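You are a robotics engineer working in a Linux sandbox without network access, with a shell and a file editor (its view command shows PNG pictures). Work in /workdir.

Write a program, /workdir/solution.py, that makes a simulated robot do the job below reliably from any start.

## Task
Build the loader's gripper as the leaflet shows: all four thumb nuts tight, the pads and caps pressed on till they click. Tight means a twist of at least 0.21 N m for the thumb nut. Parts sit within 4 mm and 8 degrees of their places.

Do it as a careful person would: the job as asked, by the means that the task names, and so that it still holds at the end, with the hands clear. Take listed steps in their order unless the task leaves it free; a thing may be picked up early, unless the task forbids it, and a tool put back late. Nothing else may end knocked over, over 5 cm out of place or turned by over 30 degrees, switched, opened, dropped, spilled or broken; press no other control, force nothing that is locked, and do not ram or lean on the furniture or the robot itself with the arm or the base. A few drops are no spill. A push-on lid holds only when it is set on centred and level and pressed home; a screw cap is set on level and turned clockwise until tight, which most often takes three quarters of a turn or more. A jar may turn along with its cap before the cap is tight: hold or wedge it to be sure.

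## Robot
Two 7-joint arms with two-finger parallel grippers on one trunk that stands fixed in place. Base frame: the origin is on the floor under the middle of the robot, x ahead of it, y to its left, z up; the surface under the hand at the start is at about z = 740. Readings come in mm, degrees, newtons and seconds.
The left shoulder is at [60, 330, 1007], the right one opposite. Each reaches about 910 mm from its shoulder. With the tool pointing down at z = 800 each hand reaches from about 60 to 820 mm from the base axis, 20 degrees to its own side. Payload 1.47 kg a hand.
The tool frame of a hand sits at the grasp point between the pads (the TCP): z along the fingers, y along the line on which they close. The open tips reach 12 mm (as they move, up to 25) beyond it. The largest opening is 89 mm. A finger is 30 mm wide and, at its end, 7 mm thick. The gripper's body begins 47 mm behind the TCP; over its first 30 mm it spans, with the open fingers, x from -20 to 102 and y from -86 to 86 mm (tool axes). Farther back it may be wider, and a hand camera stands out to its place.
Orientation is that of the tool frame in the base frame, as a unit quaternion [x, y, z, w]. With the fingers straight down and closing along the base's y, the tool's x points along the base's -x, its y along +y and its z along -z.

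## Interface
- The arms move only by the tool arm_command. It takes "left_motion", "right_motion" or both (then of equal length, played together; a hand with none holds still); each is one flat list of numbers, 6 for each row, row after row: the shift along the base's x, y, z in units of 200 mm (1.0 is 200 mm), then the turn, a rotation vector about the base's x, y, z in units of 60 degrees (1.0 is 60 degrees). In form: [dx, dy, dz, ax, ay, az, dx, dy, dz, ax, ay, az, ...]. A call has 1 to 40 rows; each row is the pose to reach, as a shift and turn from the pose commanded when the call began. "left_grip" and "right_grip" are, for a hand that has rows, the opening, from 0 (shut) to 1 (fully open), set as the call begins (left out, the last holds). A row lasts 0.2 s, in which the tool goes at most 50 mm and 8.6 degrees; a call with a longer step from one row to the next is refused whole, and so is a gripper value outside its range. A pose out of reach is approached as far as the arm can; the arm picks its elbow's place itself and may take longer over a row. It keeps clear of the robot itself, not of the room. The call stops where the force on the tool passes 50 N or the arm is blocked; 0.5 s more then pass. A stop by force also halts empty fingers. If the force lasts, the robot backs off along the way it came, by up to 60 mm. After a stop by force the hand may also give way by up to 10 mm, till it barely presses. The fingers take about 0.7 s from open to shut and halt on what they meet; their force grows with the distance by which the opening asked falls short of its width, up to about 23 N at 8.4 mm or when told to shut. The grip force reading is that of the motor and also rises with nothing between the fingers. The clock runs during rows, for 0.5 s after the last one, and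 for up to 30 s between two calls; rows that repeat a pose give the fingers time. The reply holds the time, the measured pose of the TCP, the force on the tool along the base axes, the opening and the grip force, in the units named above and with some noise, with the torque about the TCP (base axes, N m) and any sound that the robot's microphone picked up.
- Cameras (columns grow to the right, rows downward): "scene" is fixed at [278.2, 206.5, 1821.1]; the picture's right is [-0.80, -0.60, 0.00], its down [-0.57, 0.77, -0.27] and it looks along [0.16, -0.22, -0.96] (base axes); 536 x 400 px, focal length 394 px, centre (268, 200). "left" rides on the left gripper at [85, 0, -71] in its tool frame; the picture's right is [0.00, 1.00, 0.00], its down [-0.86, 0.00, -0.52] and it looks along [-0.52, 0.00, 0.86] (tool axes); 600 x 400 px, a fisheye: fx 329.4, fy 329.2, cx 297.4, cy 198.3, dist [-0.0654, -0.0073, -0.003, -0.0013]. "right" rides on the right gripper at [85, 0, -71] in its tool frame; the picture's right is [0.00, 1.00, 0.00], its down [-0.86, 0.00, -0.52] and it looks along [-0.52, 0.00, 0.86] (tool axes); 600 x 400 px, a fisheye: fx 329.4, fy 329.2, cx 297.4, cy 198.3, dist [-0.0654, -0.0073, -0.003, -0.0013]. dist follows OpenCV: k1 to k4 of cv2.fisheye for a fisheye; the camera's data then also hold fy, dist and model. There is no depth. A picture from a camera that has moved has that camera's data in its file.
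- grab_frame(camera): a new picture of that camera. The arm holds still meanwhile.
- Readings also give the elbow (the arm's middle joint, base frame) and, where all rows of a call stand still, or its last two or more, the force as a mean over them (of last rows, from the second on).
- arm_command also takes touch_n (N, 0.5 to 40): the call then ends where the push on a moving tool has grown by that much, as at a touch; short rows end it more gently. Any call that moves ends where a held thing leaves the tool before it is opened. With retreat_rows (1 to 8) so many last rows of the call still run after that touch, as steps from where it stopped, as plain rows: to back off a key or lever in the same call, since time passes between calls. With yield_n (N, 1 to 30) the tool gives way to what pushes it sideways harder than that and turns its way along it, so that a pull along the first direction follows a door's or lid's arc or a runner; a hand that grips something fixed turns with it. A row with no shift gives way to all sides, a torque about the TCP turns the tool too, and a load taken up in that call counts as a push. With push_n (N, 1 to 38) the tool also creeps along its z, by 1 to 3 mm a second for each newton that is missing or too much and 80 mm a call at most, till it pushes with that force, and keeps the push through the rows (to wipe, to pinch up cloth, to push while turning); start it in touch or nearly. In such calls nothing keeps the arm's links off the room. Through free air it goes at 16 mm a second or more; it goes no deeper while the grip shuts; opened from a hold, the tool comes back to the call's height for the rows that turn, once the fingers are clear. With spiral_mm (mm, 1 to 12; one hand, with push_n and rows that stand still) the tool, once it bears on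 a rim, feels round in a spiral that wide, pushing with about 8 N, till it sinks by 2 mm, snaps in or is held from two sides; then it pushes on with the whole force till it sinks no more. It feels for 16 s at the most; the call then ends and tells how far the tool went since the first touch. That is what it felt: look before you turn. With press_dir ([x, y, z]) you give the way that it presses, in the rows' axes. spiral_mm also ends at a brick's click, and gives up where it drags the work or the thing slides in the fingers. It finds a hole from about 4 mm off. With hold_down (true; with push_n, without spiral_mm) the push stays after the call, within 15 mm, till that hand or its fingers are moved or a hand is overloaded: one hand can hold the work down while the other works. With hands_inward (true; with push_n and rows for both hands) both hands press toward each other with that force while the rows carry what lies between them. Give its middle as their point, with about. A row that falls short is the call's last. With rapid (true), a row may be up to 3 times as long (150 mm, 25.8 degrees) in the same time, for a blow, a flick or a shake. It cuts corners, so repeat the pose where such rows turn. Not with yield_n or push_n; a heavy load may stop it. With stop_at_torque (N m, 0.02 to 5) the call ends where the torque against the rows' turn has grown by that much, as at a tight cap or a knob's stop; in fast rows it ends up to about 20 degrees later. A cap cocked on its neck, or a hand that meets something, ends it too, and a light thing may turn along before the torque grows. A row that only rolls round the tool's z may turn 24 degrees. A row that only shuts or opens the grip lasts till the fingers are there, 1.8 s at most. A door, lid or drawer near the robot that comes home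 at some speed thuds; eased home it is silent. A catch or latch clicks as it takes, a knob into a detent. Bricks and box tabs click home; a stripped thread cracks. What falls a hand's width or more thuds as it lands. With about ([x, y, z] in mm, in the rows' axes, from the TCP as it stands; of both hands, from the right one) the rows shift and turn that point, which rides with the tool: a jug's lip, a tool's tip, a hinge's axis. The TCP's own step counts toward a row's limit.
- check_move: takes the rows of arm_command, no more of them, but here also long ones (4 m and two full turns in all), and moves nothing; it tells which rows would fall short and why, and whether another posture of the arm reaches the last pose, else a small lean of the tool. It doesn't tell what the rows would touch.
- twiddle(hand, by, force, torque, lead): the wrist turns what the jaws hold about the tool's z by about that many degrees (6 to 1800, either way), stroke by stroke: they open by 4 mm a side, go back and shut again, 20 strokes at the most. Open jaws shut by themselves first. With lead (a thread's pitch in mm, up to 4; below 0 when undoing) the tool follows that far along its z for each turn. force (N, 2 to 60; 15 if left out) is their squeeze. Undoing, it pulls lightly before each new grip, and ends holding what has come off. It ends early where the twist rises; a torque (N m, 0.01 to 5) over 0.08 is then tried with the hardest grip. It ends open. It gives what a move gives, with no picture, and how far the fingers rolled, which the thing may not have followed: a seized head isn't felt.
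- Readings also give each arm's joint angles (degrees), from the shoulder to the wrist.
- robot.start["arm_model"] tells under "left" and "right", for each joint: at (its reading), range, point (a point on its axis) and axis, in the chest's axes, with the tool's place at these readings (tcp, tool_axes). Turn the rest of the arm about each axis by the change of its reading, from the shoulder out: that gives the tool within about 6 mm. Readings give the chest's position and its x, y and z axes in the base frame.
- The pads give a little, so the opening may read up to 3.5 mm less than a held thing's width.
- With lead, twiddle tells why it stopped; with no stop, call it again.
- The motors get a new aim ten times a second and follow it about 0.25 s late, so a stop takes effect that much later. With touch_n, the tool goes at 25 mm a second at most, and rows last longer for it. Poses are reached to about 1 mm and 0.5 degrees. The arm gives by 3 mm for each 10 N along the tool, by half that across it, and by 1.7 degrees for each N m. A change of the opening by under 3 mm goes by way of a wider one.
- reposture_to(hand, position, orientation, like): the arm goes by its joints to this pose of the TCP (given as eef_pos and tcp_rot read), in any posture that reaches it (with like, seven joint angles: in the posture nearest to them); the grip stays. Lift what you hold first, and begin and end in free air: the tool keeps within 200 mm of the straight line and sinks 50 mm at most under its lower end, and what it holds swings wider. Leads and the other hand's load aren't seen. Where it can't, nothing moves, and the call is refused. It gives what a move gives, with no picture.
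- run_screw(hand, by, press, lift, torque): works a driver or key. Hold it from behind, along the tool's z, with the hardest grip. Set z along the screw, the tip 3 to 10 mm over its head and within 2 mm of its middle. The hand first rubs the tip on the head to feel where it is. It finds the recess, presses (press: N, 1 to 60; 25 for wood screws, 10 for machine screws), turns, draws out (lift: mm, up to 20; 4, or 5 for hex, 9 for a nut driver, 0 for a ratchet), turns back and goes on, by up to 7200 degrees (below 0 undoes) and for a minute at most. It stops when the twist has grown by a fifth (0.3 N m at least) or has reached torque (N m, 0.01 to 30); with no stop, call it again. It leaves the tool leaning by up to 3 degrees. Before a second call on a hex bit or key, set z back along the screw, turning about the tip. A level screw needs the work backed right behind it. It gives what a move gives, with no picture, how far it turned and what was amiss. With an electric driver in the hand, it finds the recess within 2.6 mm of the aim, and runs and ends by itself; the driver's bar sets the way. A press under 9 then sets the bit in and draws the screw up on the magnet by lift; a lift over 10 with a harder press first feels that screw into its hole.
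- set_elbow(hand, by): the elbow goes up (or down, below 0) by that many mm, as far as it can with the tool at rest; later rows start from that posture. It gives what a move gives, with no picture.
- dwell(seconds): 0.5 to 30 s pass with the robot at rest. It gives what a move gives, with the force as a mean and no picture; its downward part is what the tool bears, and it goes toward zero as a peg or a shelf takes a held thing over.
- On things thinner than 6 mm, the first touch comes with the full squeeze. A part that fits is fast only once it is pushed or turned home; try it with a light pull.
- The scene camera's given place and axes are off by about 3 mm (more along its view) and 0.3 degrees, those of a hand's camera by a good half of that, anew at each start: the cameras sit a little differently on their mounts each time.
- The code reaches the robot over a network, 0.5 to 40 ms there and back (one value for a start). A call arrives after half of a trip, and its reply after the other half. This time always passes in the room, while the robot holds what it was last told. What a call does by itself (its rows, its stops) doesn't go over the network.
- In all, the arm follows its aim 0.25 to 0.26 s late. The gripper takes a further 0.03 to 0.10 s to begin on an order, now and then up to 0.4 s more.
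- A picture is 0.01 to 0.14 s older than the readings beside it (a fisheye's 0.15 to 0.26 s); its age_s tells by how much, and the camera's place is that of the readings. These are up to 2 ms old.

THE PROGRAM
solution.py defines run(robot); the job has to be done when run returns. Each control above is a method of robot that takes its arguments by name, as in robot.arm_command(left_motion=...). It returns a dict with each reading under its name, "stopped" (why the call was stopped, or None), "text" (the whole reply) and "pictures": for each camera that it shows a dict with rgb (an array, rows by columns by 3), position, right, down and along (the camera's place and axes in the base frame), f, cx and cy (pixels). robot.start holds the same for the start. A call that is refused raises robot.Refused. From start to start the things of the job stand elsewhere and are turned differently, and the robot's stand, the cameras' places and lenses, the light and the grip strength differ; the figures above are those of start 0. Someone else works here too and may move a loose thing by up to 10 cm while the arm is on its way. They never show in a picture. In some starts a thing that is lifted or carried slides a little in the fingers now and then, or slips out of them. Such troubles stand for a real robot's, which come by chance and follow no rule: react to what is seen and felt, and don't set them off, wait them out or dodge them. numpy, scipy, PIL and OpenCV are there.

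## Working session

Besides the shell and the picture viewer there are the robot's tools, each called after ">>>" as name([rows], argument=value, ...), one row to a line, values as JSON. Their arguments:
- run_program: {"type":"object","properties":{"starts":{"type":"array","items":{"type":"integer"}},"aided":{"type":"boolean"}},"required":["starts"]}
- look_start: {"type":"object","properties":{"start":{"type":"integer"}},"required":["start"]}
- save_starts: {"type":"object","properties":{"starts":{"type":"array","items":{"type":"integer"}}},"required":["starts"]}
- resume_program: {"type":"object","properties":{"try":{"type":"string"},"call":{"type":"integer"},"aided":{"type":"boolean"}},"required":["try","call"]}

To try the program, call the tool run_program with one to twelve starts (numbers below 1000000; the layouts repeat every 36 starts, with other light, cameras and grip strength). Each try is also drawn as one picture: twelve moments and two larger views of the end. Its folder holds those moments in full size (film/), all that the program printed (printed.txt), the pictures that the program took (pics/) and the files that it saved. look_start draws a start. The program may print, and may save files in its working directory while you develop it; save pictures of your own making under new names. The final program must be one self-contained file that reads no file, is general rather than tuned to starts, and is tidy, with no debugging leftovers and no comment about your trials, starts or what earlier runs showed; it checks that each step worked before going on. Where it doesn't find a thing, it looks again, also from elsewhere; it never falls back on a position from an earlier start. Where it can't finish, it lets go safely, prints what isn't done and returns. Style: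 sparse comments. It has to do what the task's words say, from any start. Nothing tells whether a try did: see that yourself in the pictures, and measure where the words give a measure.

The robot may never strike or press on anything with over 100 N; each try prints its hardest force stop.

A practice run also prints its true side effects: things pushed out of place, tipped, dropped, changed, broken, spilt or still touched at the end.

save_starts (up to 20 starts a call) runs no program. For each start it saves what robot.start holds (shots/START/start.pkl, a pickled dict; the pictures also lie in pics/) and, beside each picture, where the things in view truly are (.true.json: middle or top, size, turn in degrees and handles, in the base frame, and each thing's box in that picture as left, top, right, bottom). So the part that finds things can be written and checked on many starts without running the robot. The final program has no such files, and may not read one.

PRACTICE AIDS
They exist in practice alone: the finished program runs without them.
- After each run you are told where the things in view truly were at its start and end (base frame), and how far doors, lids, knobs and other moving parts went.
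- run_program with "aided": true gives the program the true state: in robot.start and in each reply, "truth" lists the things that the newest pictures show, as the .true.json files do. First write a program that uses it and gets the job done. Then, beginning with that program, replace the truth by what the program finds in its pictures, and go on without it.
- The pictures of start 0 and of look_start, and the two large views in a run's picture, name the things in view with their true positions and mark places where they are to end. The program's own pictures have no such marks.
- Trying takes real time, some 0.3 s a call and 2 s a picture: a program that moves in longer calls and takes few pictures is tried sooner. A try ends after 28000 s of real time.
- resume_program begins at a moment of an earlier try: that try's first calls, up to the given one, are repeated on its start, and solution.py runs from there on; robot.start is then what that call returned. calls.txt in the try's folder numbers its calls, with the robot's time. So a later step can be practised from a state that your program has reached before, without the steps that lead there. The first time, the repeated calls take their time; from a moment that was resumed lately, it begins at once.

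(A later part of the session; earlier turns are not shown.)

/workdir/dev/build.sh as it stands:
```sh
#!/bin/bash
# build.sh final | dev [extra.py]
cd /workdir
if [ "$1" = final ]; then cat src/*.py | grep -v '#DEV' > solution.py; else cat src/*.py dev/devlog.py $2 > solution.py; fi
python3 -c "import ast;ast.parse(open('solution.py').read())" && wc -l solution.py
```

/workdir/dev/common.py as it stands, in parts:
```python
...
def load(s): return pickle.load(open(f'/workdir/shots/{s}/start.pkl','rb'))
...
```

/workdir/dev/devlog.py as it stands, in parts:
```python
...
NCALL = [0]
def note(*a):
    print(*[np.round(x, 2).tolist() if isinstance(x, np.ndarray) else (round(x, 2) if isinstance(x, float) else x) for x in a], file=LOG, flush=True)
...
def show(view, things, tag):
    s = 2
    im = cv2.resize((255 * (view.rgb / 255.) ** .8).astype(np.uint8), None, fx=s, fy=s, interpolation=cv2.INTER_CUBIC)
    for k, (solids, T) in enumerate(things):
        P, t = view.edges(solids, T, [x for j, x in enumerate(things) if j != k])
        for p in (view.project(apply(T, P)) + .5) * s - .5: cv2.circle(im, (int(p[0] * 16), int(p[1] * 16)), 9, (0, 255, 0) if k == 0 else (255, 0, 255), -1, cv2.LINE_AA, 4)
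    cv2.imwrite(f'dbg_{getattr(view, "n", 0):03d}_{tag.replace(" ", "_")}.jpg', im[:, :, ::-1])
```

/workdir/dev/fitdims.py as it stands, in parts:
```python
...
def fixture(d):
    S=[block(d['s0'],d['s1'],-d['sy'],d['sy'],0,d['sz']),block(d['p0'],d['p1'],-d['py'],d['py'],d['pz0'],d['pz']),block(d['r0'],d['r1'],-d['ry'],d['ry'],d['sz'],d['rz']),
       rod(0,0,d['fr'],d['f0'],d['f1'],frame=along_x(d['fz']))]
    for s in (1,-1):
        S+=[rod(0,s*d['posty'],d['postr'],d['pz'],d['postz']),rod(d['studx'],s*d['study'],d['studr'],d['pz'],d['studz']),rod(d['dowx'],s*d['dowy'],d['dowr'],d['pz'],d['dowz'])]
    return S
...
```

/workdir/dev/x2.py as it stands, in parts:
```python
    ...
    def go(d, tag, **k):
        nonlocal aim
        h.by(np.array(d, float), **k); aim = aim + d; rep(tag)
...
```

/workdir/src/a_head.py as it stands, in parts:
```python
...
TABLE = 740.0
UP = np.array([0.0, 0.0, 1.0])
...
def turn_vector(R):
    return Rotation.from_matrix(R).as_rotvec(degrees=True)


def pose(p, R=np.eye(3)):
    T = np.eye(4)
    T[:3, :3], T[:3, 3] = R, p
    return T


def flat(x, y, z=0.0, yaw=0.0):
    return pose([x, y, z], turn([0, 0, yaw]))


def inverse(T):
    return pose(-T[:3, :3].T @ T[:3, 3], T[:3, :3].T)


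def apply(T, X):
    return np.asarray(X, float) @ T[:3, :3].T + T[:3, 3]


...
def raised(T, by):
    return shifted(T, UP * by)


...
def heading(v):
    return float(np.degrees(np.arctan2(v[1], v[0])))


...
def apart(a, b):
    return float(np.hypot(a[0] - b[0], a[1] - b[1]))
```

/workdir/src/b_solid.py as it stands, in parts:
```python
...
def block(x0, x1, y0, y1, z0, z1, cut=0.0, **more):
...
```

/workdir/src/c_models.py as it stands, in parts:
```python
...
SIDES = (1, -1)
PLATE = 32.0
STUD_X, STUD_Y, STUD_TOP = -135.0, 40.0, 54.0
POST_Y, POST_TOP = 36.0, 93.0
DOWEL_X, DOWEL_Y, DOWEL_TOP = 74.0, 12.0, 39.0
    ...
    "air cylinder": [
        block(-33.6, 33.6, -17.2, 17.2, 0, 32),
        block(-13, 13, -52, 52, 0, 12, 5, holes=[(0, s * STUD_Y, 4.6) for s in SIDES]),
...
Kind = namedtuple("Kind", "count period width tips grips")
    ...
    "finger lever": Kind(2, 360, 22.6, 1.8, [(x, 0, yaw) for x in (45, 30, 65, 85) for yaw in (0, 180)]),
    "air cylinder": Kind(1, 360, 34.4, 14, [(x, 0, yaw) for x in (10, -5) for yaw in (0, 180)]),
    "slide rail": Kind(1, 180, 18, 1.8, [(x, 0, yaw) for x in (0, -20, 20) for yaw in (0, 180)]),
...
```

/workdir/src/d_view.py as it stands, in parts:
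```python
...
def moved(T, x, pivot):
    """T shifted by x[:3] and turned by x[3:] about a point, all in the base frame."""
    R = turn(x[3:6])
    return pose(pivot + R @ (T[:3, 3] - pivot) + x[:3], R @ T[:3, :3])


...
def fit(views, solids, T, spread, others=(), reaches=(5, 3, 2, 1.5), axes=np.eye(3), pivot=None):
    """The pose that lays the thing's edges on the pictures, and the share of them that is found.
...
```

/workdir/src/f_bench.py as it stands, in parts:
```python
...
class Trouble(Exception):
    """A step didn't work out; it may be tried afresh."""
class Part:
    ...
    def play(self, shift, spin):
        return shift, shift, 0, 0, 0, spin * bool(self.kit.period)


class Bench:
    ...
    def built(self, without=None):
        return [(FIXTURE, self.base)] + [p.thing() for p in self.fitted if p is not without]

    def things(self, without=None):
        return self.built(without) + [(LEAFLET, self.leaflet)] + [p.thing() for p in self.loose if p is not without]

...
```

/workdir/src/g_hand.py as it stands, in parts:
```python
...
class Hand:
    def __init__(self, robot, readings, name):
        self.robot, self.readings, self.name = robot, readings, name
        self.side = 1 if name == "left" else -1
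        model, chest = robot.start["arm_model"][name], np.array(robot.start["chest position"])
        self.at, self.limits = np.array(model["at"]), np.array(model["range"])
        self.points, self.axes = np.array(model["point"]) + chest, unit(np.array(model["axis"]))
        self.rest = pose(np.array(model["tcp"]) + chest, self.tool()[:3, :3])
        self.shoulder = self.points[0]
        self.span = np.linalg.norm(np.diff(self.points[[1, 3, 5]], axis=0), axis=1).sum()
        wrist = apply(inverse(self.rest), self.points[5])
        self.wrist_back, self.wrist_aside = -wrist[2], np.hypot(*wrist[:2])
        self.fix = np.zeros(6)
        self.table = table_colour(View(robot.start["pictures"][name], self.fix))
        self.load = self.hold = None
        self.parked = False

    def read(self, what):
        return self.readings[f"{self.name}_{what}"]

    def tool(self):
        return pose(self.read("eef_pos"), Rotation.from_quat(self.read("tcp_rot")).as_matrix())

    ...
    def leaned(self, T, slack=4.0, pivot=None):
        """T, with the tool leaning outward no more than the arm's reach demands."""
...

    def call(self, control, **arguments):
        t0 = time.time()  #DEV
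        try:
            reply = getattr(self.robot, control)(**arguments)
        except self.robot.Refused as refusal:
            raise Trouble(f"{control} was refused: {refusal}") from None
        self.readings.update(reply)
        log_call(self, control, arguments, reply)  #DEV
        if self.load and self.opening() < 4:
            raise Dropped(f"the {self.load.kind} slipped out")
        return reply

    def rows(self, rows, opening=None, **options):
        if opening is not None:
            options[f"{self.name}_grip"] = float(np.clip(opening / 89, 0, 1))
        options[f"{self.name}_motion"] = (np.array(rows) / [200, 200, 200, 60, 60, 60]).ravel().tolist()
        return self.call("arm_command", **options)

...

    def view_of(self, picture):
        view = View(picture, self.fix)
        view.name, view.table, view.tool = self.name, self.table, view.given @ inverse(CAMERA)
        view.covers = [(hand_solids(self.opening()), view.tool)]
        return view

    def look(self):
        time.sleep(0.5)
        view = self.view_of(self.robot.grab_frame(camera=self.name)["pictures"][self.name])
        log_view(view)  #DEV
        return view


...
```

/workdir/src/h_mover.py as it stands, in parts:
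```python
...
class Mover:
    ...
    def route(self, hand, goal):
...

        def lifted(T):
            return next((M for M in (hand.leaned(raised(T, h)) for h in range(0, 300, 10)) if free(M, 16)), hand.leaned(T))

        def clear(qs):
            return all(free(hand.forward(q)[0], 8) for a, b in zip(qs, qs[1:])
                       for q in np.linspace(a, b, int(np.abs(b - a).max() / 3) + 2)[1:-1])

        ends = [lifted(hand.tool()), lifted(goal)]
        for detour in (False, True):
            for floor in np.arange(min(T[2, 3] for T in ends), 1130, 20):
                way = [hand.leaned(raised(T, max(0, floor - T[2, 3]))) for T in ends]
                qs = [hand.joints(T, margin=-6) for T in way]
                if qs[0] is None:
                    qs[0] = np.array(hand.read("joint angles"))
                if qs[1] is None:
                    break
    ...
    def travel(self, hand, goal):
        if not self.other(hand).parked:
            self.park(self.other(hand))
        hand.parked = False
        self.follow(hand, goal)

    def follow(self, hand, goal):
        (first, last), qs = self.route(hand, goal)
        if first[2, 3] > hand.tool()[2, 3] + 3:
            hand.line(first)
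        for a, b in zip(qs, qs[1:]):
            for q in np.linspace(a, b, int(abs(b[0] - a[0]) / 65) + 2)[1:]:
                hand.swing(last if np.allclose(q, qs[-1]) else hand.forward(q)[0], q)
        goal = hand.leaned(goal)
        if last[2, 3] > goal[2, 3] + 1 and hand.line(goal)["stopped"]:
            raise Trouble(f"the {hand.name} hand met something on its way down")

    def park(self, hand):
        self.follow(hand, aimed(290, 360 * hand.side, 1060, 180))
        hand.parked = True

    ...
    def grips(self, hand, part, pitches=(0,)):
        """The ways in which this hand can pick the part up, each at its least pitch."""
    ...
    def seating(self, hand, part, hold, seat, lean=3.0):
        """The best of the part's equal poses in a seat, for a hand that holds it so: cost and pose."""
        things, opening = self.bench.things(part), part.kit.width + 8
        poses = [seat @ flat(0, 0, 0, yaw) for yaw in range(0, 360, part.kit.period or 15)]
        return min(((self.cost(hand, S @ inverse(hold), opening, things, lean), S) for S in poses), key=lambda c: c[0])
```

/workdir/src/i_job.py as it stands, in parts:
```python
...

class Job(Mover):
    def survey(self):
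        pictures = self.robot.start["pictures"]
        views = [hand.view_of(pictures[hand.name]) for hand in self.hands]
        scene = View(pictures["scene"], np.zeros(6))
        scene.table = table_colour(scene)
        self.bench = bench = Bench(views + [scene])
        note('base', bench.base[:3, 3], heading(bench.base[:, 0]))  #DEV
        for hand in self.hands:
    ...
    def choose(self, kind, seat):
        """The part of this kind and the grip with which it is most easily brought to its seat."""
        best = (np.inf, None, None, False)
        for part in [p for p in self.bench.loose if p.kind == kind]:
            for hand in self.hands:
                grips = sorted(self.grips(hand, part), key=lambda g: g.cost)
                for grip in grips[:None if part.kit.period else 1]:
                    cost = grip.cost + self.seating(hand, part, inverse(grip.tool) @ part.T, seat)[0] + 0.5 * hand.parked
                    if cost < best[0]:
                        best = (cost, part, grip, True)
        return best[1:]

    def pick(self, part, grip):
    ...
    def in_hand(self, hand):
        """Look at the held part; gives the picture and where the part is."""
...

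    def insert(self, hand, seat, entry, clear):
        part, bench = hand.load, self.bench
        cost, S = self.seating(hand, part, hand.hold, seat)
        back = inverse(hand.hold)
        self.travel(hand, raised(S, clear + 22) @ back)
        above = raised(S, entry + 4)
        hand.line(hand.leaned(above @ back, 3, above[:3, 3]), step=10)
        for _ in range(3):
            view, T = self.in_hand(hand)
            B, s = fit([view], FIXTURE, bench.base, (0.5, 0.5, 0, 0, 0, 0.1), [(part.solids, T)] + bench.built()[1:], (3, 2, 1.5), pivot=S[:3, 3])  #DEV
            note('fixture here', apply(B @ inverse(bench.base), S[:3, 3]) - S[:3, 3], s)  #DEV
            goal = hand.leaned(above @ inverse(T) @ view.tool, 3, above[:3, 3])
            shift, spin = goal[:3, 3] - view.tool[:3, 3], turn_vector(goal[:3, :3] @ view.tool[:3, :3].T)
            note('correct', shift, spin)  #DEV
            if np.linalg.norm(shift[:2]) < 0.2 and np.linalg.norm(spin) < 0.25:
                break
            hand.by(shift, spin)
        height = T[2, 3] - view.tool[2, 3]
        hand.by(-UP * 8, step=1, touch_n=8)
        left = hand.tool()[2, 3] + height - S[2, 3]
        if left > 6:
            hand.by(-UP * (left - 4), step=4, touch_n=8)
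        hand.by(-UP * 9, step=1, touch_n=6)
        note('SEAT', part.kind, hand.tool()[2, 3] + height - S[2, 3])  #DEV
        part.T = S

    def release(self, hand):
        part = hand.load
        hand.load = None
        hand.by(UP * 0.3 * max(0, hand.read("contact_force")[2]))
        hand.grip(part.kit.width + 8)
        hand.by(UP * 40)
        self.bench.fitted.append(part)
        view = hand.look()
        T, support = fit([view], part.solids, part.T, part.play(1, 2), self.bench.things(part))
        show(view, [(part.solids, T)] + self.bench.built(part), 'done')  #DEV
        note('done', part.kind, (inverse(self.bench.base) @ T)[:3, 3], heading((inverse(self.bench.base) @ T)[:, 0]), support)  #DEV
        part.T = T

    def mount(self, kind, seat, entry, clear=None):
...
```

View /workdir/v/a.png

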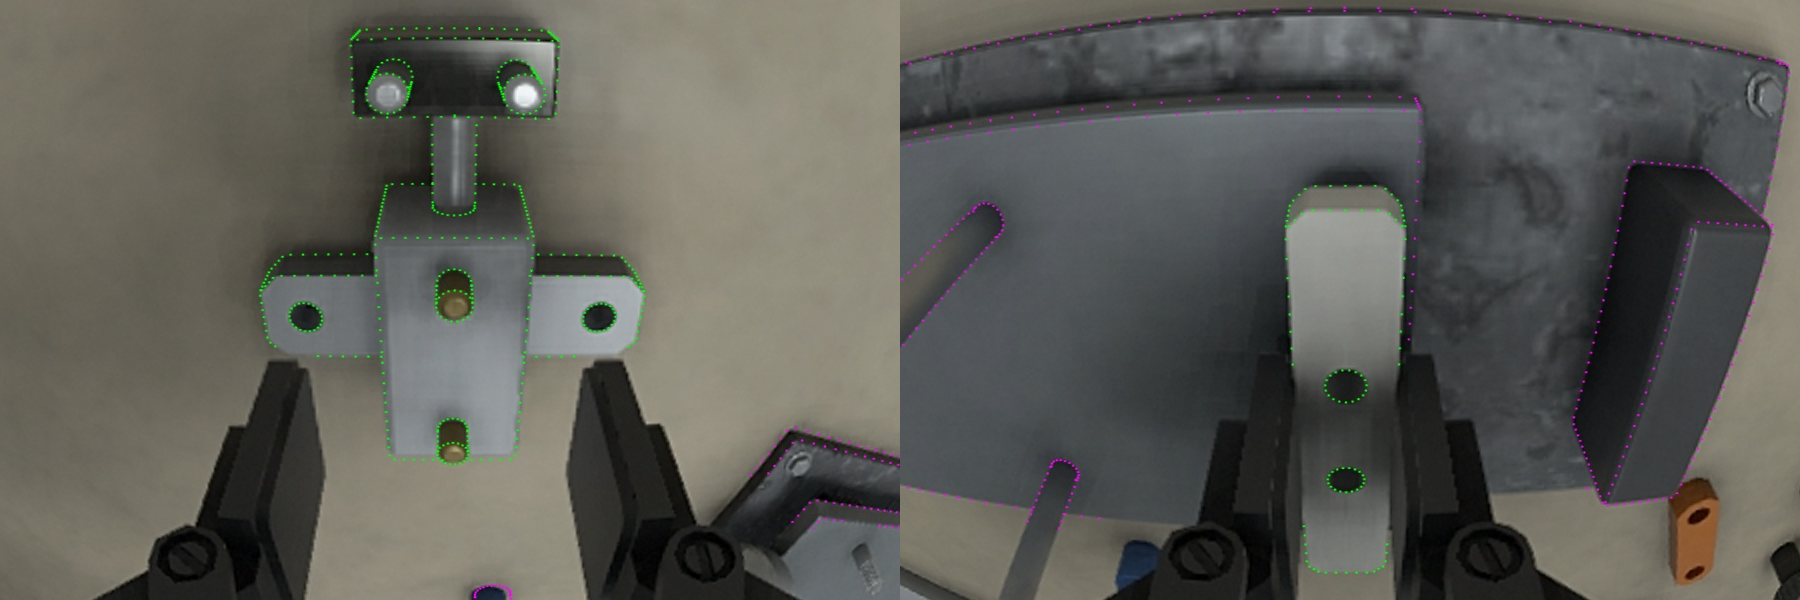

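```bash
cd /workdir && python3 - <<'E'
p='/workdir/src/g_hand.py'; s=open(p).read()
a=s.index('    def rows(self'); b=s.index('    def view_of')
s=s[:a]+'''    def resync(self):
        now = self.tool()
        turned = np.linalg.norm(turn_vector(now[:3, :3] @ self.aim[:3, :3].T)) > 0.7
        self.aim = now if turned else pose(now[:3, 3], self.aim[:3, :3])

    def rows(self, rows, opening=None, **options):
        rows = np.array(rows, float)
        if opening is not None:
            options[f"{self.name}_grip"] = float(np.clip(opening / 89, 0, 1))
        options[f"{self.name}_motion"] = (rows / [200, 200, 200, 60, 60, 60]).ravel().tolist()
        reply = self.call("arm_command", moved(self.aim, rows[-1], self.aim[:3, 3]), **options)
        return reply

    def by(self, shift, spin=(0, 0, 0), step=30.0, **options):
        """A straight move from the commanded pose; it ends early at a stop."""
        whole = np.r_[shift, spin].astype(float)
        n = int(np.ceil(max(np.linalg.norm(shift) / step, np.linalg.norm(spin) / 8, 1)))
        for done in range(0, n, 40):
            reply = self.rows(np.outer(np.arange(1, min(n - done, 40) + 1) / n, whole), **options)
            if reply["stopped"]:
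                break
        return reply

    def line(self, T, **options):
        return self.by(T[:3, 3] - self.aim[:3, 3], turn_vector(T[:3, :3] @ self.aim[:3, :3].T), **options)

    def grip(self, opening):
        return self.rows(np.zeros((1, 6)), opening)

    def swing(self, T, q):
        reply = self.call("reposture_to", T, hand=self.name, position=T[:3, 3].tolist(),
                          orientation=Rotation.from_matrix(T[:3, :3]).as_quat().tolist(), like=q.tolist())
        if reply["stopped"]:
            raise Trouble(f"the {self.name} arm was stopped on its way")

'''+s[b:]
s=s.replace('''        reply = self.call("arm_command", moved(self.aim, rows[-1], self.aim[:3, 3]), **options)
        return reply
''','''        aim = None if "push_n" in options else moved(self.aim, rows[-1], self.aim[:3, 3])
        return self.call("arm_command", aim, **options)
''')
s=s.replace('''    def call(self, control, **arguments):
        t0 = time.time()  #DEV
''','''    def call(self, control, aim, **arguments):
        """`aim` is the pose that the call commands; moves scatter about it, so later ones start from it."""
''')
s=s.replace('''        self.readings.update(reply)
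''','''        self.readings.update(reply)
        if aim is None or reply["stopped"] or np.linalg.norm(aim[:3, 3] - self.read("eef_pos")) > 8:
            self.resync()
        else:
            self.aim = aim
''')
s=s.replace('''        self.parked = False
''','''        self.aim, self.parked = self.tool(), False
''')
open(p,'w').write(s)
p='/workdir/src/c_models.py'; s=open(p).read()
s=s.replace("Kind(1, 360, 34.4,","Kind(1, 360, 36,").replace("block(-33.6, 33.6, -17.2, 17.2, 0, 32)","block(-33.7, 33.7, -17.6, 17.6, 0, 31.8)")
open(p,'w').write(s)
p='/workdir/src/h_mover.py'; s=open(p).read()
s=s.replace("ends = [lifted(hand.tool()), lifted(goal)]","ends = [lifted(hand.aim), lifted(goal)]").replace("if first[2, 3] > hand.tool()[2, 3] + 3:","if first[2, 3] > hand.aim[2, 3] + 3:")
open(p,'w').write(s)
p='/workdir/src/i_job.py'; s=open(p).read()
a=s.index('    def insert('); b=s.index('    def release')
s=s[:a]+'''    def foot(self, hand):
        return (hand.tool() @ hand.hold)[2, 3]

    def sink(self, hand, marks, to, touch):
        """Lower the held part till it bears or its foot is at `to`, slowly near the marked heights."""
        z, rows = (hand.aim @ hand.hold)[2, 3], []
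        start = z
        while z > to + 0.01 and len(rows) < 40:
            z -= min(z - to, np.clip(min(abs(z - mark) for mark in marks) - 3, 1, 5))
            rows.append([0, 0, z - start, 0, 0, 0])
        return hand.rows(rows, touch_n=touch)

    def insert(self, hand, seat, entry, clear):
        part, bench = hand.load, self.bench
        cost, S = self.seating(hand, part, hand.hold, seat)
        self.travel(hand, raised(S, clear + 22) @ inverse(hand.hold))
        view, T = self.in_hand(hand)
        hand.hold = inverse(view.tool) @ T
        above = raised(S, entry + 6)
        hand.line(hand.leaned(above @ inverse(hand.hold), 3, above[:3, 3]), step=8)
        z = S[2, 3]
        self.sink(hand, [z + entry, z], z - 6, 6)
        note('SEAT', part.kind, self.foot(hand) - z)  #DEV
        part.T = S

'''+s[b:]
s=s.replace("        hand.by(UP * 0.3 * max(0, hand.read(\"contact_force\")[2]))\n","")
open(p,'w').write(s)
p='/workdir/dev/devlog.py'; s=open(p).read()
s+='''
def checkpoint(job, tag):
    state = dict(base=job.bench.base, leaflet=job.bench.leaflet,
        loose=[{k: v for k, v in vars(p).items() if k not in ('solids', 'kit')} for p in job.bench.loose],
        fitted=[{k: v for k, v in vars(p).items() if k not in ('solids', 'kit')} for p in job.bench.fitted],
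        hands=[{k: ({a: b for a, b in vars(v).items() if a not in ('solids', 'kit')} if isinstance(v, Part) else v) for k, v in vars(h).items() if k not in ('robot', 'readings')} for h in job.hands],
        readings={k: v for k, v in job.readings.items() if k not in ('pictures', 'truth')}, n=NCALL[0], tag=tag)
    os.makedirs('state', exist_ok=True)
    pickle.dump(state, open(f'state/{NCALL[0]:04d}.pkl', 'wb'))
    note('==', NCALL[0], tag)
def restore(robot, state):
    def part(d):
        p = Part(d['kind'], d['T']); vars(p).update(d); return p
    job = Job.__new__(Job); job.robot, job.readings = robot, dict(state['readings'])
    job.bench = b = Bench.__new__(Bench); b.base, b.leaflet = state['base'], state['leaflet']
    b.loose, b.fitted = [part(d) for d in state['loose']], [part(d) for d in state['fitted']]
    job.hands = []
    for d in state['hands']:
        h = Hand.__new__(Hand); vars(h).update(d); h.robot, h.readings = robot, job.readings
        if h.load: h.load = part(h.load)
        job.hands.append(h)
    NCALL[0] = state['n']
    return job
'''
open(p,'w').write(s)
E
cat > dev/resume.sh <<'E'
#!/bin/bash
# resume.sh run call extra.py : extra.py defines go(job)
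cd /workdir
d=$(ls -d runs/$1*); f=$d/state/$(printf %04d $2).pkl
{ cat $3; echo; echo "import base64"; echo "STATE = pickle.loads(base64.b64decode('$(base64 -w0 $f)'))"; echo "def run(robot):"; echo "    go(restore(robot, STATE))"; } > /tmp/extra.py
dev/build.sh dev /tmp/extra.py; echo $d
E
chmod +x dev/resume.sh
cat > dev/x1.py <<'E'


def run(robot):
    job = Job(robot)
    job.survey()
    F = job.bench.base
    checkpoint(job, 'rail')
    h = job.mount("slide rail", F @ flat(DOWEL_X, 0, PLATE, 90), DOWEL_TOP)
    job.release(h)
    checkpoint(job, 'cyl')
    h = job.mount("air cylinder", F @ flat(STUD_X, 0, PLATE), STUD_TOP)
    job.release(h)
    checkpoint(job, 'nut')
    h = job.mount("thumb nut", F @ flat(STUD_X, -STUD_Y, 44), STUD_TOP)
    checkpoint(job, 'twiddle')
    for by in (180, 720):
        r = h.call('twiddle', None, hand=h.name, by=by, lead=1.25, torque=0.3) if by == 720 else robot.twiddle(hand=h.name, by=by, lead=1.25, torque=0.3)
        print(r['text'][:1400])
E
dev/build.sh dev dev/x1.py
```

```text
1164 solution.py
```

>>> run_program(starts=[0])

```text
start 0: the program ran to its end; ended at 196 s after 69 calls; force stops 0; side effects: none; picture: runs/010_start0/film.png
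truly, at the start (base frame, mm): air cylinder middle [676.0, 316.0, 761.0], turned 20.0 degrees; slide rail middle [727.0, 183.0, 745.0], turned -86.0 degrees; flanged bush middle [355.0, 386.0, 751.0], turned -68.0 degrees; finger lever middle [388.0, 117.0, 755.0], turned -109.0 degrees; toggle link middle [466.0, -237.0, 746.0], turned -158.0 degrees; spacer sleeve middle [689.0, -217.0, 749.0], turned -100.0 degrees; flanged bush middle [457.0, 325.0, 751.0], turned -179.0 degrees; finger lever middle [379.0, -149.0, 755.0], turned -79.0 degrees; toggle link middle [445.0, -378.0, 746.0], turned 162.0 degrees; spacer sleeve middle [479.0, -305.0, 749.0], turned 91.0 degrees; cover plate middle [586.0, -367.0, 745.0], turned 11.0 degrees; jaw pad middle [716.0, -72.0, 751.0], turned -23.0 degrees; port cap middle [461.0, -23.0, 753.0], turned 164.0 degrees; jaw pad middle [690.0, -134.0, 751.0], turned -22.0 degrees; port cap middle [516.0, 241.0, 753.0], turned -154.0 degrees; thumb nut middle [708.0, -350.0, 758.0], turned -156.0 degrees
truly, at the end (base frame, mm): air cylinder middle [575.0, 89.0, 793.0], turned -90.0 degrees; slide rail middle [574.0, -100.0, 777.0], turned 90.0 degrees; flanged bush middle [355.0, 386.0, 751.0], turned -68.0 degrees; finger lever middle [388.0, 117.0, 755.0], turned -109.0 degrees; spacer sleeve middle [689.0, -217.0, 749.0], turned -100.0 degrees; flanged bush middle [457.0, 325.0, 751.0], turned -179.0 degrees; finger lever middle [379.0, -149.0, 755.0], turned -79.0 degrees; spacer sleeve middle [479.0, -305.0, 749.0], turned 91.0 degrees; cover plate middle [586.0, -367.0, 745.0], turned 11.0 degrees; jaw pad middle [716.0, -72.0, 751.0], turned -23.0 degrees; port cap middle [461.0, -23.0, 753.0], turned 164.0 degrees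; jaw pad middle [690.0, -134.0, 751.0], turned -22.0 degrees; port cap middle [516.0, 241.0, 753.0], turned -154.0 degrees; thumb nut middle [708.0, -350.0, 758.0], turned -156.0 degrees; thumb nut middle [695.0, -282.0, 758.0], turned -113.0 degrees; thumb nut middle [535.0, 110.0, 806.0], turned 140.0 degrees
t: 147.5
left_eef_pos: [290.0, 360.1, 1060.0]
left_tcp_rot: [1.0, 0.001, -0.001, 0.0]
left_contact_force: [-0.8, 0.4, -0.2]
left_mean force: [-0.21, 0.12, -0.26]
left_torque: [0.01, 0.01, 0.01]
left_gripper_width: 43.6
left_grasp_force: 0.0
left_joint angles: [-7.1, -49.4, -0.2, 140.7, -0.1, 88.7, -7.2]
left_elbow: [-126.8, 308.3, 1238.4]
right_eef_pos: [534.9, 109.9, 839.7]
right_tcp_rot: [0.966, -0.259, 0.0, 0.0]
right_contact_force: [-0.2, -0.4, 0.2]
right_mean force: [0.02, 0.0, -0.11]
right_torque: [0.0, -0.02, 0.04]
right_gripper_width: 41.5
right_grasp_force: 0.0
right_joint angles: [55.2, 43.6, -17.9, 77.2, 13.9, 61.3, 65.3]
right_elbow: [207.1, -144.2, 1184.8]
chest position: [0.0, -0.0, 1007.1]
chest axes: [[1.0, 0.0, 0.0], [0.0, 1.0, 0.0], [0.0, 0.0, 1.0]]
fingers rolled: 180.0
strokes: 2
t: 196.1
left_eef_pos: [290.0, 360.1, 1060.1]
left_tcp_rot: [1.0, 0.001, -0.001, 0.0]
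left_contact_force: [-0.3, 0.3, 0.5]
left_mean force: [0.02, 0.18, 0.01]
left_torque: [-0.01, 0.0, -0.04]
left_gripper_width: 43.6
left_grasp_force: 0.0
left_joint angles: [-7.1, -49.4, -0.2, 140.7, -0.2, 88.7, -7.2]
left_elbow: [-126.8, 308.3, 1238.4]
right_eef_pos: [534.8, 110.4, 838.3]
right_tcp_rot: [0.966, -0.259, -0.003, 0.007]
right_contact_force: [-0.4, -0.3, -1.0]
right_mean force: [0.17, 0.13, 0.07]
right_torque: [0.01, -0.03, 0.03]
right_gripper_width: 41.5
right_grasp_force: 0.1
right_joint angles: [46.6, 43.1, -5.4, 76.2, 4.0, 61.7, 70.8]
right_elbow: [225.4, -156.3, 1182.9]
chest position: [0.0, -0.0, 1007.1]
chest axes: [[1.0, 0.0, 0.0], [0.0, 1.0, 0.0], [0.0, 0.0, 1.0]]
fingers rolled: 720.0
strokes: 6
```

```bash
cd /workdir/runs/010_start0; grep -v '^new' log.txt | sed -n '/== .* cyl/,$p' | cut -c1-250
```

```text
== 35 cyl
  #36 t=83.9 l arm_ {'left_grip': 0.58, 'left_motion': ([0.0, 0.0, 0.0, 0.0, 0.0, 0.0], 1)} -> [574.7, -98.3, 839.3] F [-0.3, 0.0, 0.1] M [-0.04, -0.01, 0.01] w 52.2 j3/7 [0.2, 40.0]  
  #37 t=84.9 l arm_ {'left_motion': ([0.0, 0.0, 27.5, 0.0, 0.0, 0.0], 1)} -> [574.2, -98.1, 867.3] F [0.2, 0.6, 0.8] M [0.0, 0.03, 0.02] w 52.2 j3/7 [0.2, 40.0]  
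  #38 t=86.4 l repo {} -> [664.8, 314.0, 866.9] F [-0.9, 1.5, -0.1] M [-0.02, -0.01, -0.03] w 52.2 j3/7 [0.2, 21.0]  
  #39 t=87.3 l arm_ {'left_motion': ([0.0, 0.0, -40.0, 0.0, 0.0, 0.0], 2)} -> [666.5, 314.2, 827.9] F [-0.4, -0.5, 0.6] M [0.01, 0.03, -0.01] w 52.2 j3/7 [0.0, 21.0]  
  #40 look left [665.52, 314.43, 826.32]
pre air cylinder [656.58, 309.77, 740.0] [0.04, 0.06, 0.0] 19.61
  #41 t=89.2 l arm_ {'left_motion': ([0.0, 0.1, -16.0, 0.0, 0.0, -0.0], 1)} -> [665.7, 314.0, 810.4] F [0.3, 0.1, 1.1] M [-0.01, 0.0, -0.01] w 52.2 j3/7 [0.0, 21.0]  
  #42 t=91.1 l arm_ {'touch_n': 4, 'left_motion': ([0.0, 0.0, -32.0, 0.0, 0.0, 0.0], 7)} -> [666.0, 313.3, 778.6] F [-0.6, -0.2, -0.5] M [0.0, 0.0, 0.0] w 52.2 j3/7 [0.0, 21.1]  
  #43 t=92.3 l arm_ {'left_grip': 0.0, 'left_motion': ([0.0, 0.0, 0.0, 0.0, 0.0, 0.0], 1)} -> [666.0, 313.2, 778.6] F [-0.5, -0.4, 0.6] M [0.02, -0.02, 0.01] w 36.0 j3/7 [-0.1, 21.2]  
  #44 look left [666.07, 313.59, 778.64]
hold [-10.6, 0.13, 38.6] [-10.0, -0.0, 38.56] [-0.11, -0.24, -0.08] 0.67
  #45 t=94.5 l arm_ {'left_motion': ([0.0, 0.0, 80.0, 0.0, 0.0, 0.0], 3)} -> [666.0, 313.5, 858.8] F [0.3, 0.2, -2.5] M [-0.01, -0.01, -0.02] w 36.0 j3/7 [-0.1, 21.1]  
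  #46 t=97.0 l repo {} -> [574.6, 99.7, 875.2] F [-0.6, -0.4, -2.0] M [-0.01, -0.02, -0.02] w 36.0 j3/7 [1.7, -65.4]  
  #47 t=97.9 l arm_ {'left_motion': ([0.0, 0.0, -20.0, 0.0, 0.0, 0.0], 1)} -> [575.0, 99.7, 854.9] F [-0.2, 0.2, -2.8] M [-0.03, 0.01, -0.01] w 36.0 j3/7 [1.8, -65.2]  
  #48 look left [574.93, 99.74, 855.03]
in hand [-0.03, 0.02, 0.09] [0.03, -0.14, -0.03] 0.67
in hand [-0.11, 0.02, 0.54] [0.02, -0.08, -0.03] 0.69
  #49 t=99.6 l arm_ {'left_motion': ([0.0, 0.1, -15.9, -0.1, 0.0, -0.0], 2)} -> [574.7, 99.5, 839.1] F [0.1, -0.2, -2.6] M [-0.02, -0.02, -0.01] w 36.0 j3/7 [2.0, -65.7]  
  #50 t=102.8 l arm_ {'touch_n': 6, 'left_motion': ([0.0, 0.0, -34.0, 0.0, 0.0, 0.0], 22)} -> [575.4, 100.0, 820.2] F [0.1, -0.6, -3.0] M [-0.03, -0.01, -0.02] w 36.0 j3/7 [2.1, -65.6] stopped in row 14 (left hand): the force on the tool changed by a
SEAT air cylinder 9.44
  #51 t=103.8 l arm_ {'left_grip': 0.49, 'left_motion': ([0.0, 0.0, 0.0, 0.0, 0.0, 0.0], 1)} -> [575.5, 98.8, 821.4] F [0.4, 0.1, -1.0] M [0.04, 0.0, 0.01] w 43.6 j3/7 [2.1, -65.5]  
  #52 t=104.8 l arm_ {'left_motion': ([0.0, 0.0, 40.0, 0.0, 0.0, 0.0], 2)} -> [574.5, 99.2, 861.7] F [-0.6, -0.1, 0.1] M [0.0, -0.01, 0.0] w 43.6 j3/7 [2.5, -65.5]  
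  #53 look left [574.32, 99.58, 861.29]
done air cylinder [-135.03, 0.53, 32.0] -0.28 0.77
== 53 nut
  #54 t=114.1 r arm_ {'right_grip': 0.5, 'right_motion': ([0.0, 0.0, 0.0, 0.0, 0.0, 0.0], 1)} -> [290.0, -359.7, 1060.4] F [-0.1, 0.2, -0.1] M [0.0, -0.02, 0.01] w 44.4 j3/7 [-0.1, -7.1]  
  #55 t=116.4 l repo {} -> [289.7, 360.6, 1059.9] F [-0.8, 0.4, 0.6] M [-0.02, -0.02, 0.03] w 43.6 j3/7 [-0.2, -7.2]  
  #56 t=119.7 r repo {} -> [663.1, -405.0, 827.0] F [-0.4, 0.6, 0.7] M [0.0, -0.03, 0.04] w 44.7 j3/7 [-0.1, 112.8]  
  #57 look right [662.77, -405.11, 826.87]
pre thumb nut [664.04, -404.62, 740.0] [1.09, 0.34, 0.0] 0.0
  #58 t=121.8 r arm_ {'right_motion': ([1.1, 0.3, -16.0, 0.0, 0.0, 0.0], 1)} -> [663.4, -404.6, 812.3] F [1.0, 0.4, 0.0] M [-0.02, -0.02, 0.01] w 44.7 j3/7 [-0.2, 112.8]  
  #59 t=123.3 r arm_ {'touch_n': 4, 'right_motion': ([0.0, 0.0, -23.0, 0.0, 0.0, 0.0], 5)} -> [664.7, -404.5, 788.7] F [-0.6, 0.1, 0.1] M [0.03, 0.02, 0.02] w 44.7 j3/7 [-0.3, 112.7]  
  #60 t=124.3 r arm_ {'right_grip': 0.0, 'right_motion': ([0.0, 0.0, 0.0, 0.0, 0.0, 0.0], 1)} -> [664.8, -404.5, 788.8] F [-0.6, 0.5, 0.5] M [0.0, -0.01, -0.04] w 27.5 j3/7 [-0.3, 112.7]  
  #61 look right [664.16, -404.68, 788.49]
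hold [0.05, -0.07, 48.49] [0.0, 0.0, 48.06] [-0.01, 0.06, 0.07] 0.83
  #62 t=128.2 r arm_ {'right_motion': ([0.0, 0.0, 120.0, 0.0, 0.0, 0.0], 4)} -> [662.9, -403.2, 906.2] F [0.1, 0.3, 0.2] M [-0.03, -0.04, -0.03] w 27.5 j3/7 [-1.2, 112.6]  
  #63 t=134.0 r repo {} -> [534.7, 110.1, 908.3] F [0.2, 0.6, -0.1] M [0.02, -0.03, -0.01] w 27.5 j3/7 [0.6, -106.8]  
  #64 t=134.9 r arm_ {'right_motion': ([0.0, 0.0, -43.6, 0.0, 0.0, 0.0], 2)} -> [535.8, 108.4, 865.1] F [0.0, 0.4, -1.0] M [-0.01, 0.01, 0.0] w 27.5 j3/7 [1.0, -106.9]  
  #65 look right [535.41, 108.23, 864.64]
in hand [-0.1, -0.06, 0.01] [0.01, -0.0, 0.0] 0.77
in hand [-0.84, -0.09, 1.07] [0.07, 0.19, -0.0] 0.83
  #66 t=136.6 r arm_ {'right_motion': ([-0.1, 0.1, -16.0, 0.0, -0.0, 0.0], 2)} -> [536.1, 110.0, 848.8] F [0.0, 0.7, 0.6] M [-0.01, 0.0, 0.05] w 27.5 j3/7 [1.1, -106.7]  
  #67 t=139.3 r arm_ {'touch_n': 6, 'right_motion': ([0.0, 0.0, -22.0, 0.0, 0.0, 0.0], 19)} -> [535.1, 109.8, 840.3] F [-0.3, -0.4, 0.9] M [-0.04, 0.05, 0.0] w 27.5 j3/7 [1.3, -106.6] stopped in row 11 (right hand): the force on the tool changed by a
SEAT thumb nut 7.8
== 67 twiddle
  #68 t=196.1 r twid {'by': 720, 'lead': 1.25, 'torque': 0.3} -> [534.8, 110.4, 838.3] F [-0.4, -0.3, -1.0] M [0.01, -0.03, 0.03] w 41.5 j3/7 [-5.4, 70.8]  {'fingers rolled': 720.0, 'strokes': 6}
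```

```bash
cd /workdir && cat > dev/x3.py <<'E'
def go(job):
    robot = job.robot; h = job.hands[1]
    for by in (720, 720, 360):
        r = robot.twiddle(hand=h.name, by=by, lead=1.25, torque=0.3)
        print(r['t'], r['right_eef_pos'], r['right_joint angles'], r['right_gripper_width'], r['stopped'], '|', r['text'].split('chest axes')[1][50:])
    job.readings.update(r); h.resync(); h.load = None
    h.by(UP * 30); v = h.look(); show(v, job.bench.built(), 'nut')
E
dev/resume.sh 010 67 dev/x3.py
```

```text
1158 solution.py
runs/010_start0
```

>>> resume_program(try="010_start0", call=69)

```text
start 0: the program ran to its end; ended at 330 s after 5 calls; force stops 0; side effects: none; picture: runs/011_start0/film.png
truly, at the start (base frame, mm): air cylinder middle [676.0, 316.0, 761.0], turned 20.0 degrees; slide rail middle [727.0, 183.0, 745.0], turned -86.0 degrees; flanged bush middle [355.0, 386.0, 751.0], turned -68.0 degrees; finger lever middle [388.0, 117.0, 755.0], turned -109.0 degrees; toggle link middle [466.0, -237.0, 746.0], turned -158.0 degrees; spacer sleeve middle [689.0, -217.0, 749.0], turned -100.0 degrees; flanged bush middle [457.0, 325.0, 751.0], turned -179.0 degrees; finger lever middle [379.0, -149.0, 755.0], turned -79.0 degrees; toggle link middle [445.0, -378.0, 746.0], turned 162.0 degrees; spacer sleeve middle [479.0, -305.0, 749.0], turned 91.0 degrees; cover plate middle [586.0, -367.0, 745.0], turned 11.0 degrees; jaw pad middle [716.0, -72.0, 751.0], turned -23.0 degrees; port cap middle [461.0, -23.0, 753.0], turned 164.0 degrees; jaw pad middle [690.0, -134.0, 751.0], turned -22.0 degrees; port cap middle [516.0, 241.0, 753.0], turned -154.0 degrees; thumb nut middle [708.0, -350.0, 758.0], turned -156.0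 degrees
truly, at the end (base frame, mm): air cylinder middle [576.0, 88.0, 793.0], turned -90.0 degrees; slide rail middle [575.0, -100.0, 777.0], turned 90.0 degrees; flanged bush middle [355.0, 386.0, 751.0], turned -68.0 degrees; finger lever middle [388.0, 117.0, 755.0], turned -109.0 degrees; toggle link middle [466.0, -237.0, 746.0], turned -158.0 degrees; spacer sleeve middle [689.0, -217.0, 749.0], turned -100.0 degrees; flanged bush middle [457.0, 325.0, 751.0], turned -179.0 degrees; finger lever middle [379.0, -149.0, 755.0], turned -79.0 degrees; toggle link middle [445.0, -378.0, 746.0], turned 162.0 degrees; spacer sleeve middle [479.0, -305.0, 749.0], turned 91.0 degrees; cover plate middle [586.0, -367.0, 745.0], turned 11.0 degrees; jaw pad middle [716.0, -72.0, 751.0], turned -23.0 degrees; port cap middle [461.0, -23.0, 753.0], turned 164.0 degrees; jaw pad middle [690.0, -134.0, 751.0], turned -22.0 degrees; port cap middle [516.0, 241.0, 753.0], turned -154.0 degrees; thumb nut middle [708.0, -350.0, 758.0], turned -156.0 degrees
246.9 [535.7, 110.2, 836.6] [44.5, 43.5, -2.2, 75.6, 1.0, 62.0, 73.3] 41.7 None | 0]]
fingers rolled: 720.0
strokes: 6
301.9 [534.8, 109.9, 834.4] [33.3, 44.4, 14.4, 75.7, -12.7, 62.6, -7.1] 41.7 the twist at the wrist rose to the torque asked for | 0]]
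fingers rolled: 555.0
strokes: 7
stopped: the twist at the wrist rose to the torque asked for
328.6 [535.7, 111.0, 834.8] [35.2, 44.4, 11.7, 75.2, -10.4, 62.5, 7.7] 41.7 the twist at the wrist rose to the torque asked for | 0]]
fingers rolled: 190.0
strokes: 4
stopped: the twist at the wrist rose to the torque asked for
```

```bash
cd /workdir
python3 - <<'E'
p='/workdir/src/i_job.py'; s=open(p).read()
a=s.index('    def foot(')
s=s[:a]+'''    def foot(self, hand):
        return (hand.tool() @ hand.hold)[2, 3]

    def sink(self, hand, marks, to, touch):
        """Lower the held part till it bears or its foot is at `to`, slowly near the marked heights."""
        z, rows = (hand.aim @ hand.hold)[2, 3], []
        start = z
        while z > to + 0.01 and len(rows) < 40:
            z -= min(z - to, np.clip(min(abs(z - mark) for mark in marks) - 2.5, 1, 3))
            rows.append([0, 0, z - start, 0, 0, 0])
        return hand.rows(rows, touch_n=touch)

    def insert(self, hand, step):
        """Bring the held part over its pins and slide it down them."""
        part, seat = hand.load, step.seat()
        cost, S = self.seating(hand, part, hand.hold, seat)
        tops = [TABLE + top for top in step.tops]
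        self.travel(hand, raised(S, tops[0] + 20 - S[2, 3]) @ inverse(hand.hold))
        view, T = self.in_hand(hand)
        hand.hold = inverse(view.tool) @ T
        above = raised(S, tops[0] + 5 - S[2, 3])
        hand.line(hand.leaned(above @ inverse(hand.hold), 3, above[:3, 3]), step=4)
        z, last = S[2, 3] + step.proud, np.inf
        for _ in range(7):
            self.sink(hand, tops + [z], z - 6, 8)
            now = self.foot(hand)
            note('SEAT', part.kind, now - S[2, 3])  #DEV
            if now < z + 1.2:
                part.T = S
                return
            if now > last - 1:
                hand.rows(np.zeros((3, 6)), push_n=12, spiral_mm=3)
            last = now
        raise Trouble(f"the {part.kind} doesn't go onto its pins")

    def release(self, hand):
        part, hand.load = hand.load, None
        hand.grip(part.kit.width + 8)
        hand.by(UP * 40)
        self.bench.fitted.append(part)
        view = hand.look()
        T, support = fit([view], part.solids, part.T, part.play(0.7, 2), self.bench.things(part))
        show(view, [(part.solids, T)] + self.bench.built(part), 'done')  #DEV
        note('done', part.kind, (inverse(self.bench.base) @ T)[:3, 3], heading((inverse(self.bench.base) @ T)[:, 0]), support)  #DEV
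        part.T = T
        return part

    def tighten(self, hand):
        for _ in range(4):
            reply = hand.call("twiddle", None, hand=hand.name, by=1200, lead=PITCH, torque=TWIST)
            if reply["stopped"]:
                break

    def press(self, hand):
        z = hand.load.T[2, 3]
        reply = self.sink(hand, [z], z - 12, 25)
        note('PRESS', self.foot(hand) - z, reply['text'].split('chest axes')[1][50:])  #DEV

    def mount(self, step):
        for _ in range(4):
            try:
                part, grip, direct = self.choose(step.kind, step.seat())
                self.pick(part, grip)
                break
            except Trouble as trouble:
                note('TROUBLE', trouble)  #DEV
        hand = grip.hand
        self.insert(hand, step)
        if step.kind == "thumb nut":
            self.tighten(hand)
        if step.kind in ("port cap", "jaw pad"):
            self.press(hand)
        self.release(hand)

    def placed(self, kind, near):
        """The pose of the fitted part of this kind that is nearest to a point of the fixture."""
        near = apply(self.bench.base, near)
        return min((p.T for p in self.bench.fitted if p.kind == kind), key=lambda T: apart(T[:3, 3], near))

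    def steps(self):
        def at(x, y, z, yaw=0.0):
            return lambda: self.bench.base @ flat(x, y, z, yaw)

        def on(kind, side, x, y, z):
            return lambda: self.placed(kind, [0, side * POST_Y, 0]) @ flat(x, y, z)

        def link(side):
            a, b = on("air cylinder", side, 67, side * 13, 22)()[:3, 3], on("finger lever", side, -32, 0, 12)()[:3, 3]
            note('pins', apart(a, b))  #DEV
            return flat(*(a + b) / 2, heading(b - a))

        return [
            Step("slide rail", at(DOWEL_X, 0, PLATE, 90), [DOWEL_TOP]),
            Step("air cylinder", at(STUD_X, 0, PLATE), [STUD_TOP]),
            *(Step("thumb nut", at(STUD_X, s * STUD_Y, 44), [STUD_TOP], 7.8) for s in SIDES),
            *(Step("flanged bush", at(0, s * POST_Y, PLATE), [POST_TOP]) for s in SIDES),
            *(Step("finger lever", at(0, s * POST_Y, 42, -s * 4.95), [POST_TOP, 54]) for s in SIDES),
            *(Step("toggle link", lambda s=s: link(s), [71.4, 69.5]) for s in SIDES),
            *(Step("spacer sleeve", at(0, s * POST_Y, 54), [POST_TOP]) for s in SIDES),
            Step("cover plate", at(-14, 0, 72), [POST_TOP]),
            *(Step("thumb nut", at(0, s * POST_Y, 82), [POST_TOP], 8.8) for s in SIDES),
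            *(Step("port cap", on("air cylinder", s, s * 22, 0, 32), [73.2], 5) for s in SIDES),
            *(Step("jaw pad", on("finger lever", s, 150, 0, 12), [65.5], 5) for s in SIDES),
        ]
'''
s=s.replace('''class Job(Mover):''','''PITCH, TWIST = 1.25, 0.3
Step = namedtuple("Step", "kind seat tops proud", defaults=[0.0])


class Job(Mover):''')
s=s.replace('''                for grip in grips[:None if part.kit.period else 1]:
                    cost = grip.cost + self.seating(hand, part, inverse(grip.tool) @ part.T, seat)[0] + 0.5 * hand.parked
''','''                for grip in grips[:None if part.kit.period else 1]:
                    if grip.cost < best[0] + 1:
                        cost = grip.cost + self.seating(hand, part, inverse(grip.tool) @ part.T, seat)[0] + 0.5 * hand.parked
                    else:
                        continue
''')
open(p,'w').write(s)
p='/workdir/src/g_hand.py'; s=open(p).read()
s=s.replace("def call(self, control, aim, **arguments):","def call(self, control, aim, /, **arguments):")
open(p,'w').write(s)
E
cat > dev/x1.py <<'E'


def go(job):
    for step in job.steps()[len(job.bench.fitted):]:
        checkpoint(job, step.kind)
        job.mount(step)
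    for h in job.hands:
        if not h.parked: job.park(h)

def run(robot):
    job = Job(robot)
    job.survey()
    go(job)
E
dev/build.sh dev dev/x1.py
```

```text
1222 solution.py
```

>>> run_program(starts=[0])

```text
start 0: the program ran to its end; ended at 1228 s after 352 calls; force stops 0; side effects: none; picture: runs/012_start0/film.png
truly, at the start (base frame, mm): air cylinder middle [676.0, 316.0, 761.0], turned 20.0 degrees; slide rail middle [727.0, 183.0, 745.0], turned -86.0 degrees; flanged bush middle [355.0, 386.0, 751.0], turned -68.0 degrees; finger lever middle [388.0, 117.0, 755.0], turned -109.0 degrees; toggle link middle [466.0, -237.0, 746.0], turned -158.0 degrees; spacer sleeve middle [689.0, -217.0, 749.0], turned -100.0 degrees; flanged bush middle [457.0, 325.0, 751.0], turned -179.0 degrees; finger lever middle [379.0, -149.0, 755.0], turned -79.0 degrees; toggle link middle [445.0, -378.0, 746.0], turned 162.0 degrees; spacer sleeve middle [479.0, -305.0, 749.0], turned 91.0 degrees; cover plate middle [586.0, -367.0, 745.0], turned 11.0 degrees; jaw pad middle [716.0, -72.0, 751.0], turned -23.0 degrees; port cap middle [461.0, -23.0, 753.0], turned 164.0 degrees; jaw pad middle [690.0, -134.0, 751.0], turned -22.0 degrees; port cap middle [516.0, 241.0, 753.0], turned -154.0 degrees; thumb nut middle [708.0, -350.0, 758.0], turned -156.0 degrees
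truly, at the end (base frame, mm): air cylinder middle [576.0, 88.0, 793.0], turned -90.0 degrees; slide rail middle [575.0, -100.0, 777.0], turned 90.0 degrees; flanged bush middle [611.0, -26.0, 783.0], turned -111.0 degrees; finger lever middle [606.0, -86.0, 797.0], turned -94.0 degrees; toggle link middle [549.0, 25.0, 800.0], turned -124.0 degrees; spacer sleeve middle [539.0, -25.0, 803.0], turned 95.0 degrees; flanged bush middle [539.0, -26.0, 783.0], turned 151.0 degrees; finger lever middle [544.0, -85.0, 797.0], turned -86.0 degrees; toggle link middle [600.0, 24.0, 800.0], turned -56.0 degrees; cover plate middle [576.0, -11.0, 817.0], turned -90.0 degrees; jaw pad middle [551.0, -176.0, 805.0], turned -34.0 degrees; port cap middle [576.0, 131.0, 817.0], turned -136.0 degrees; jaw pad middle [601.0, -176.0, 805.0], turned -24.0 degrees; port cap middle [576.0, 87.0, 817.0], turned 169.0 degrees; thumb nut middle [535.0, 110.0, 802.0], turned 93.0 degrees; thumb nut middle [539.0, -25.0, 840.0], turned -109.0 degrees
```

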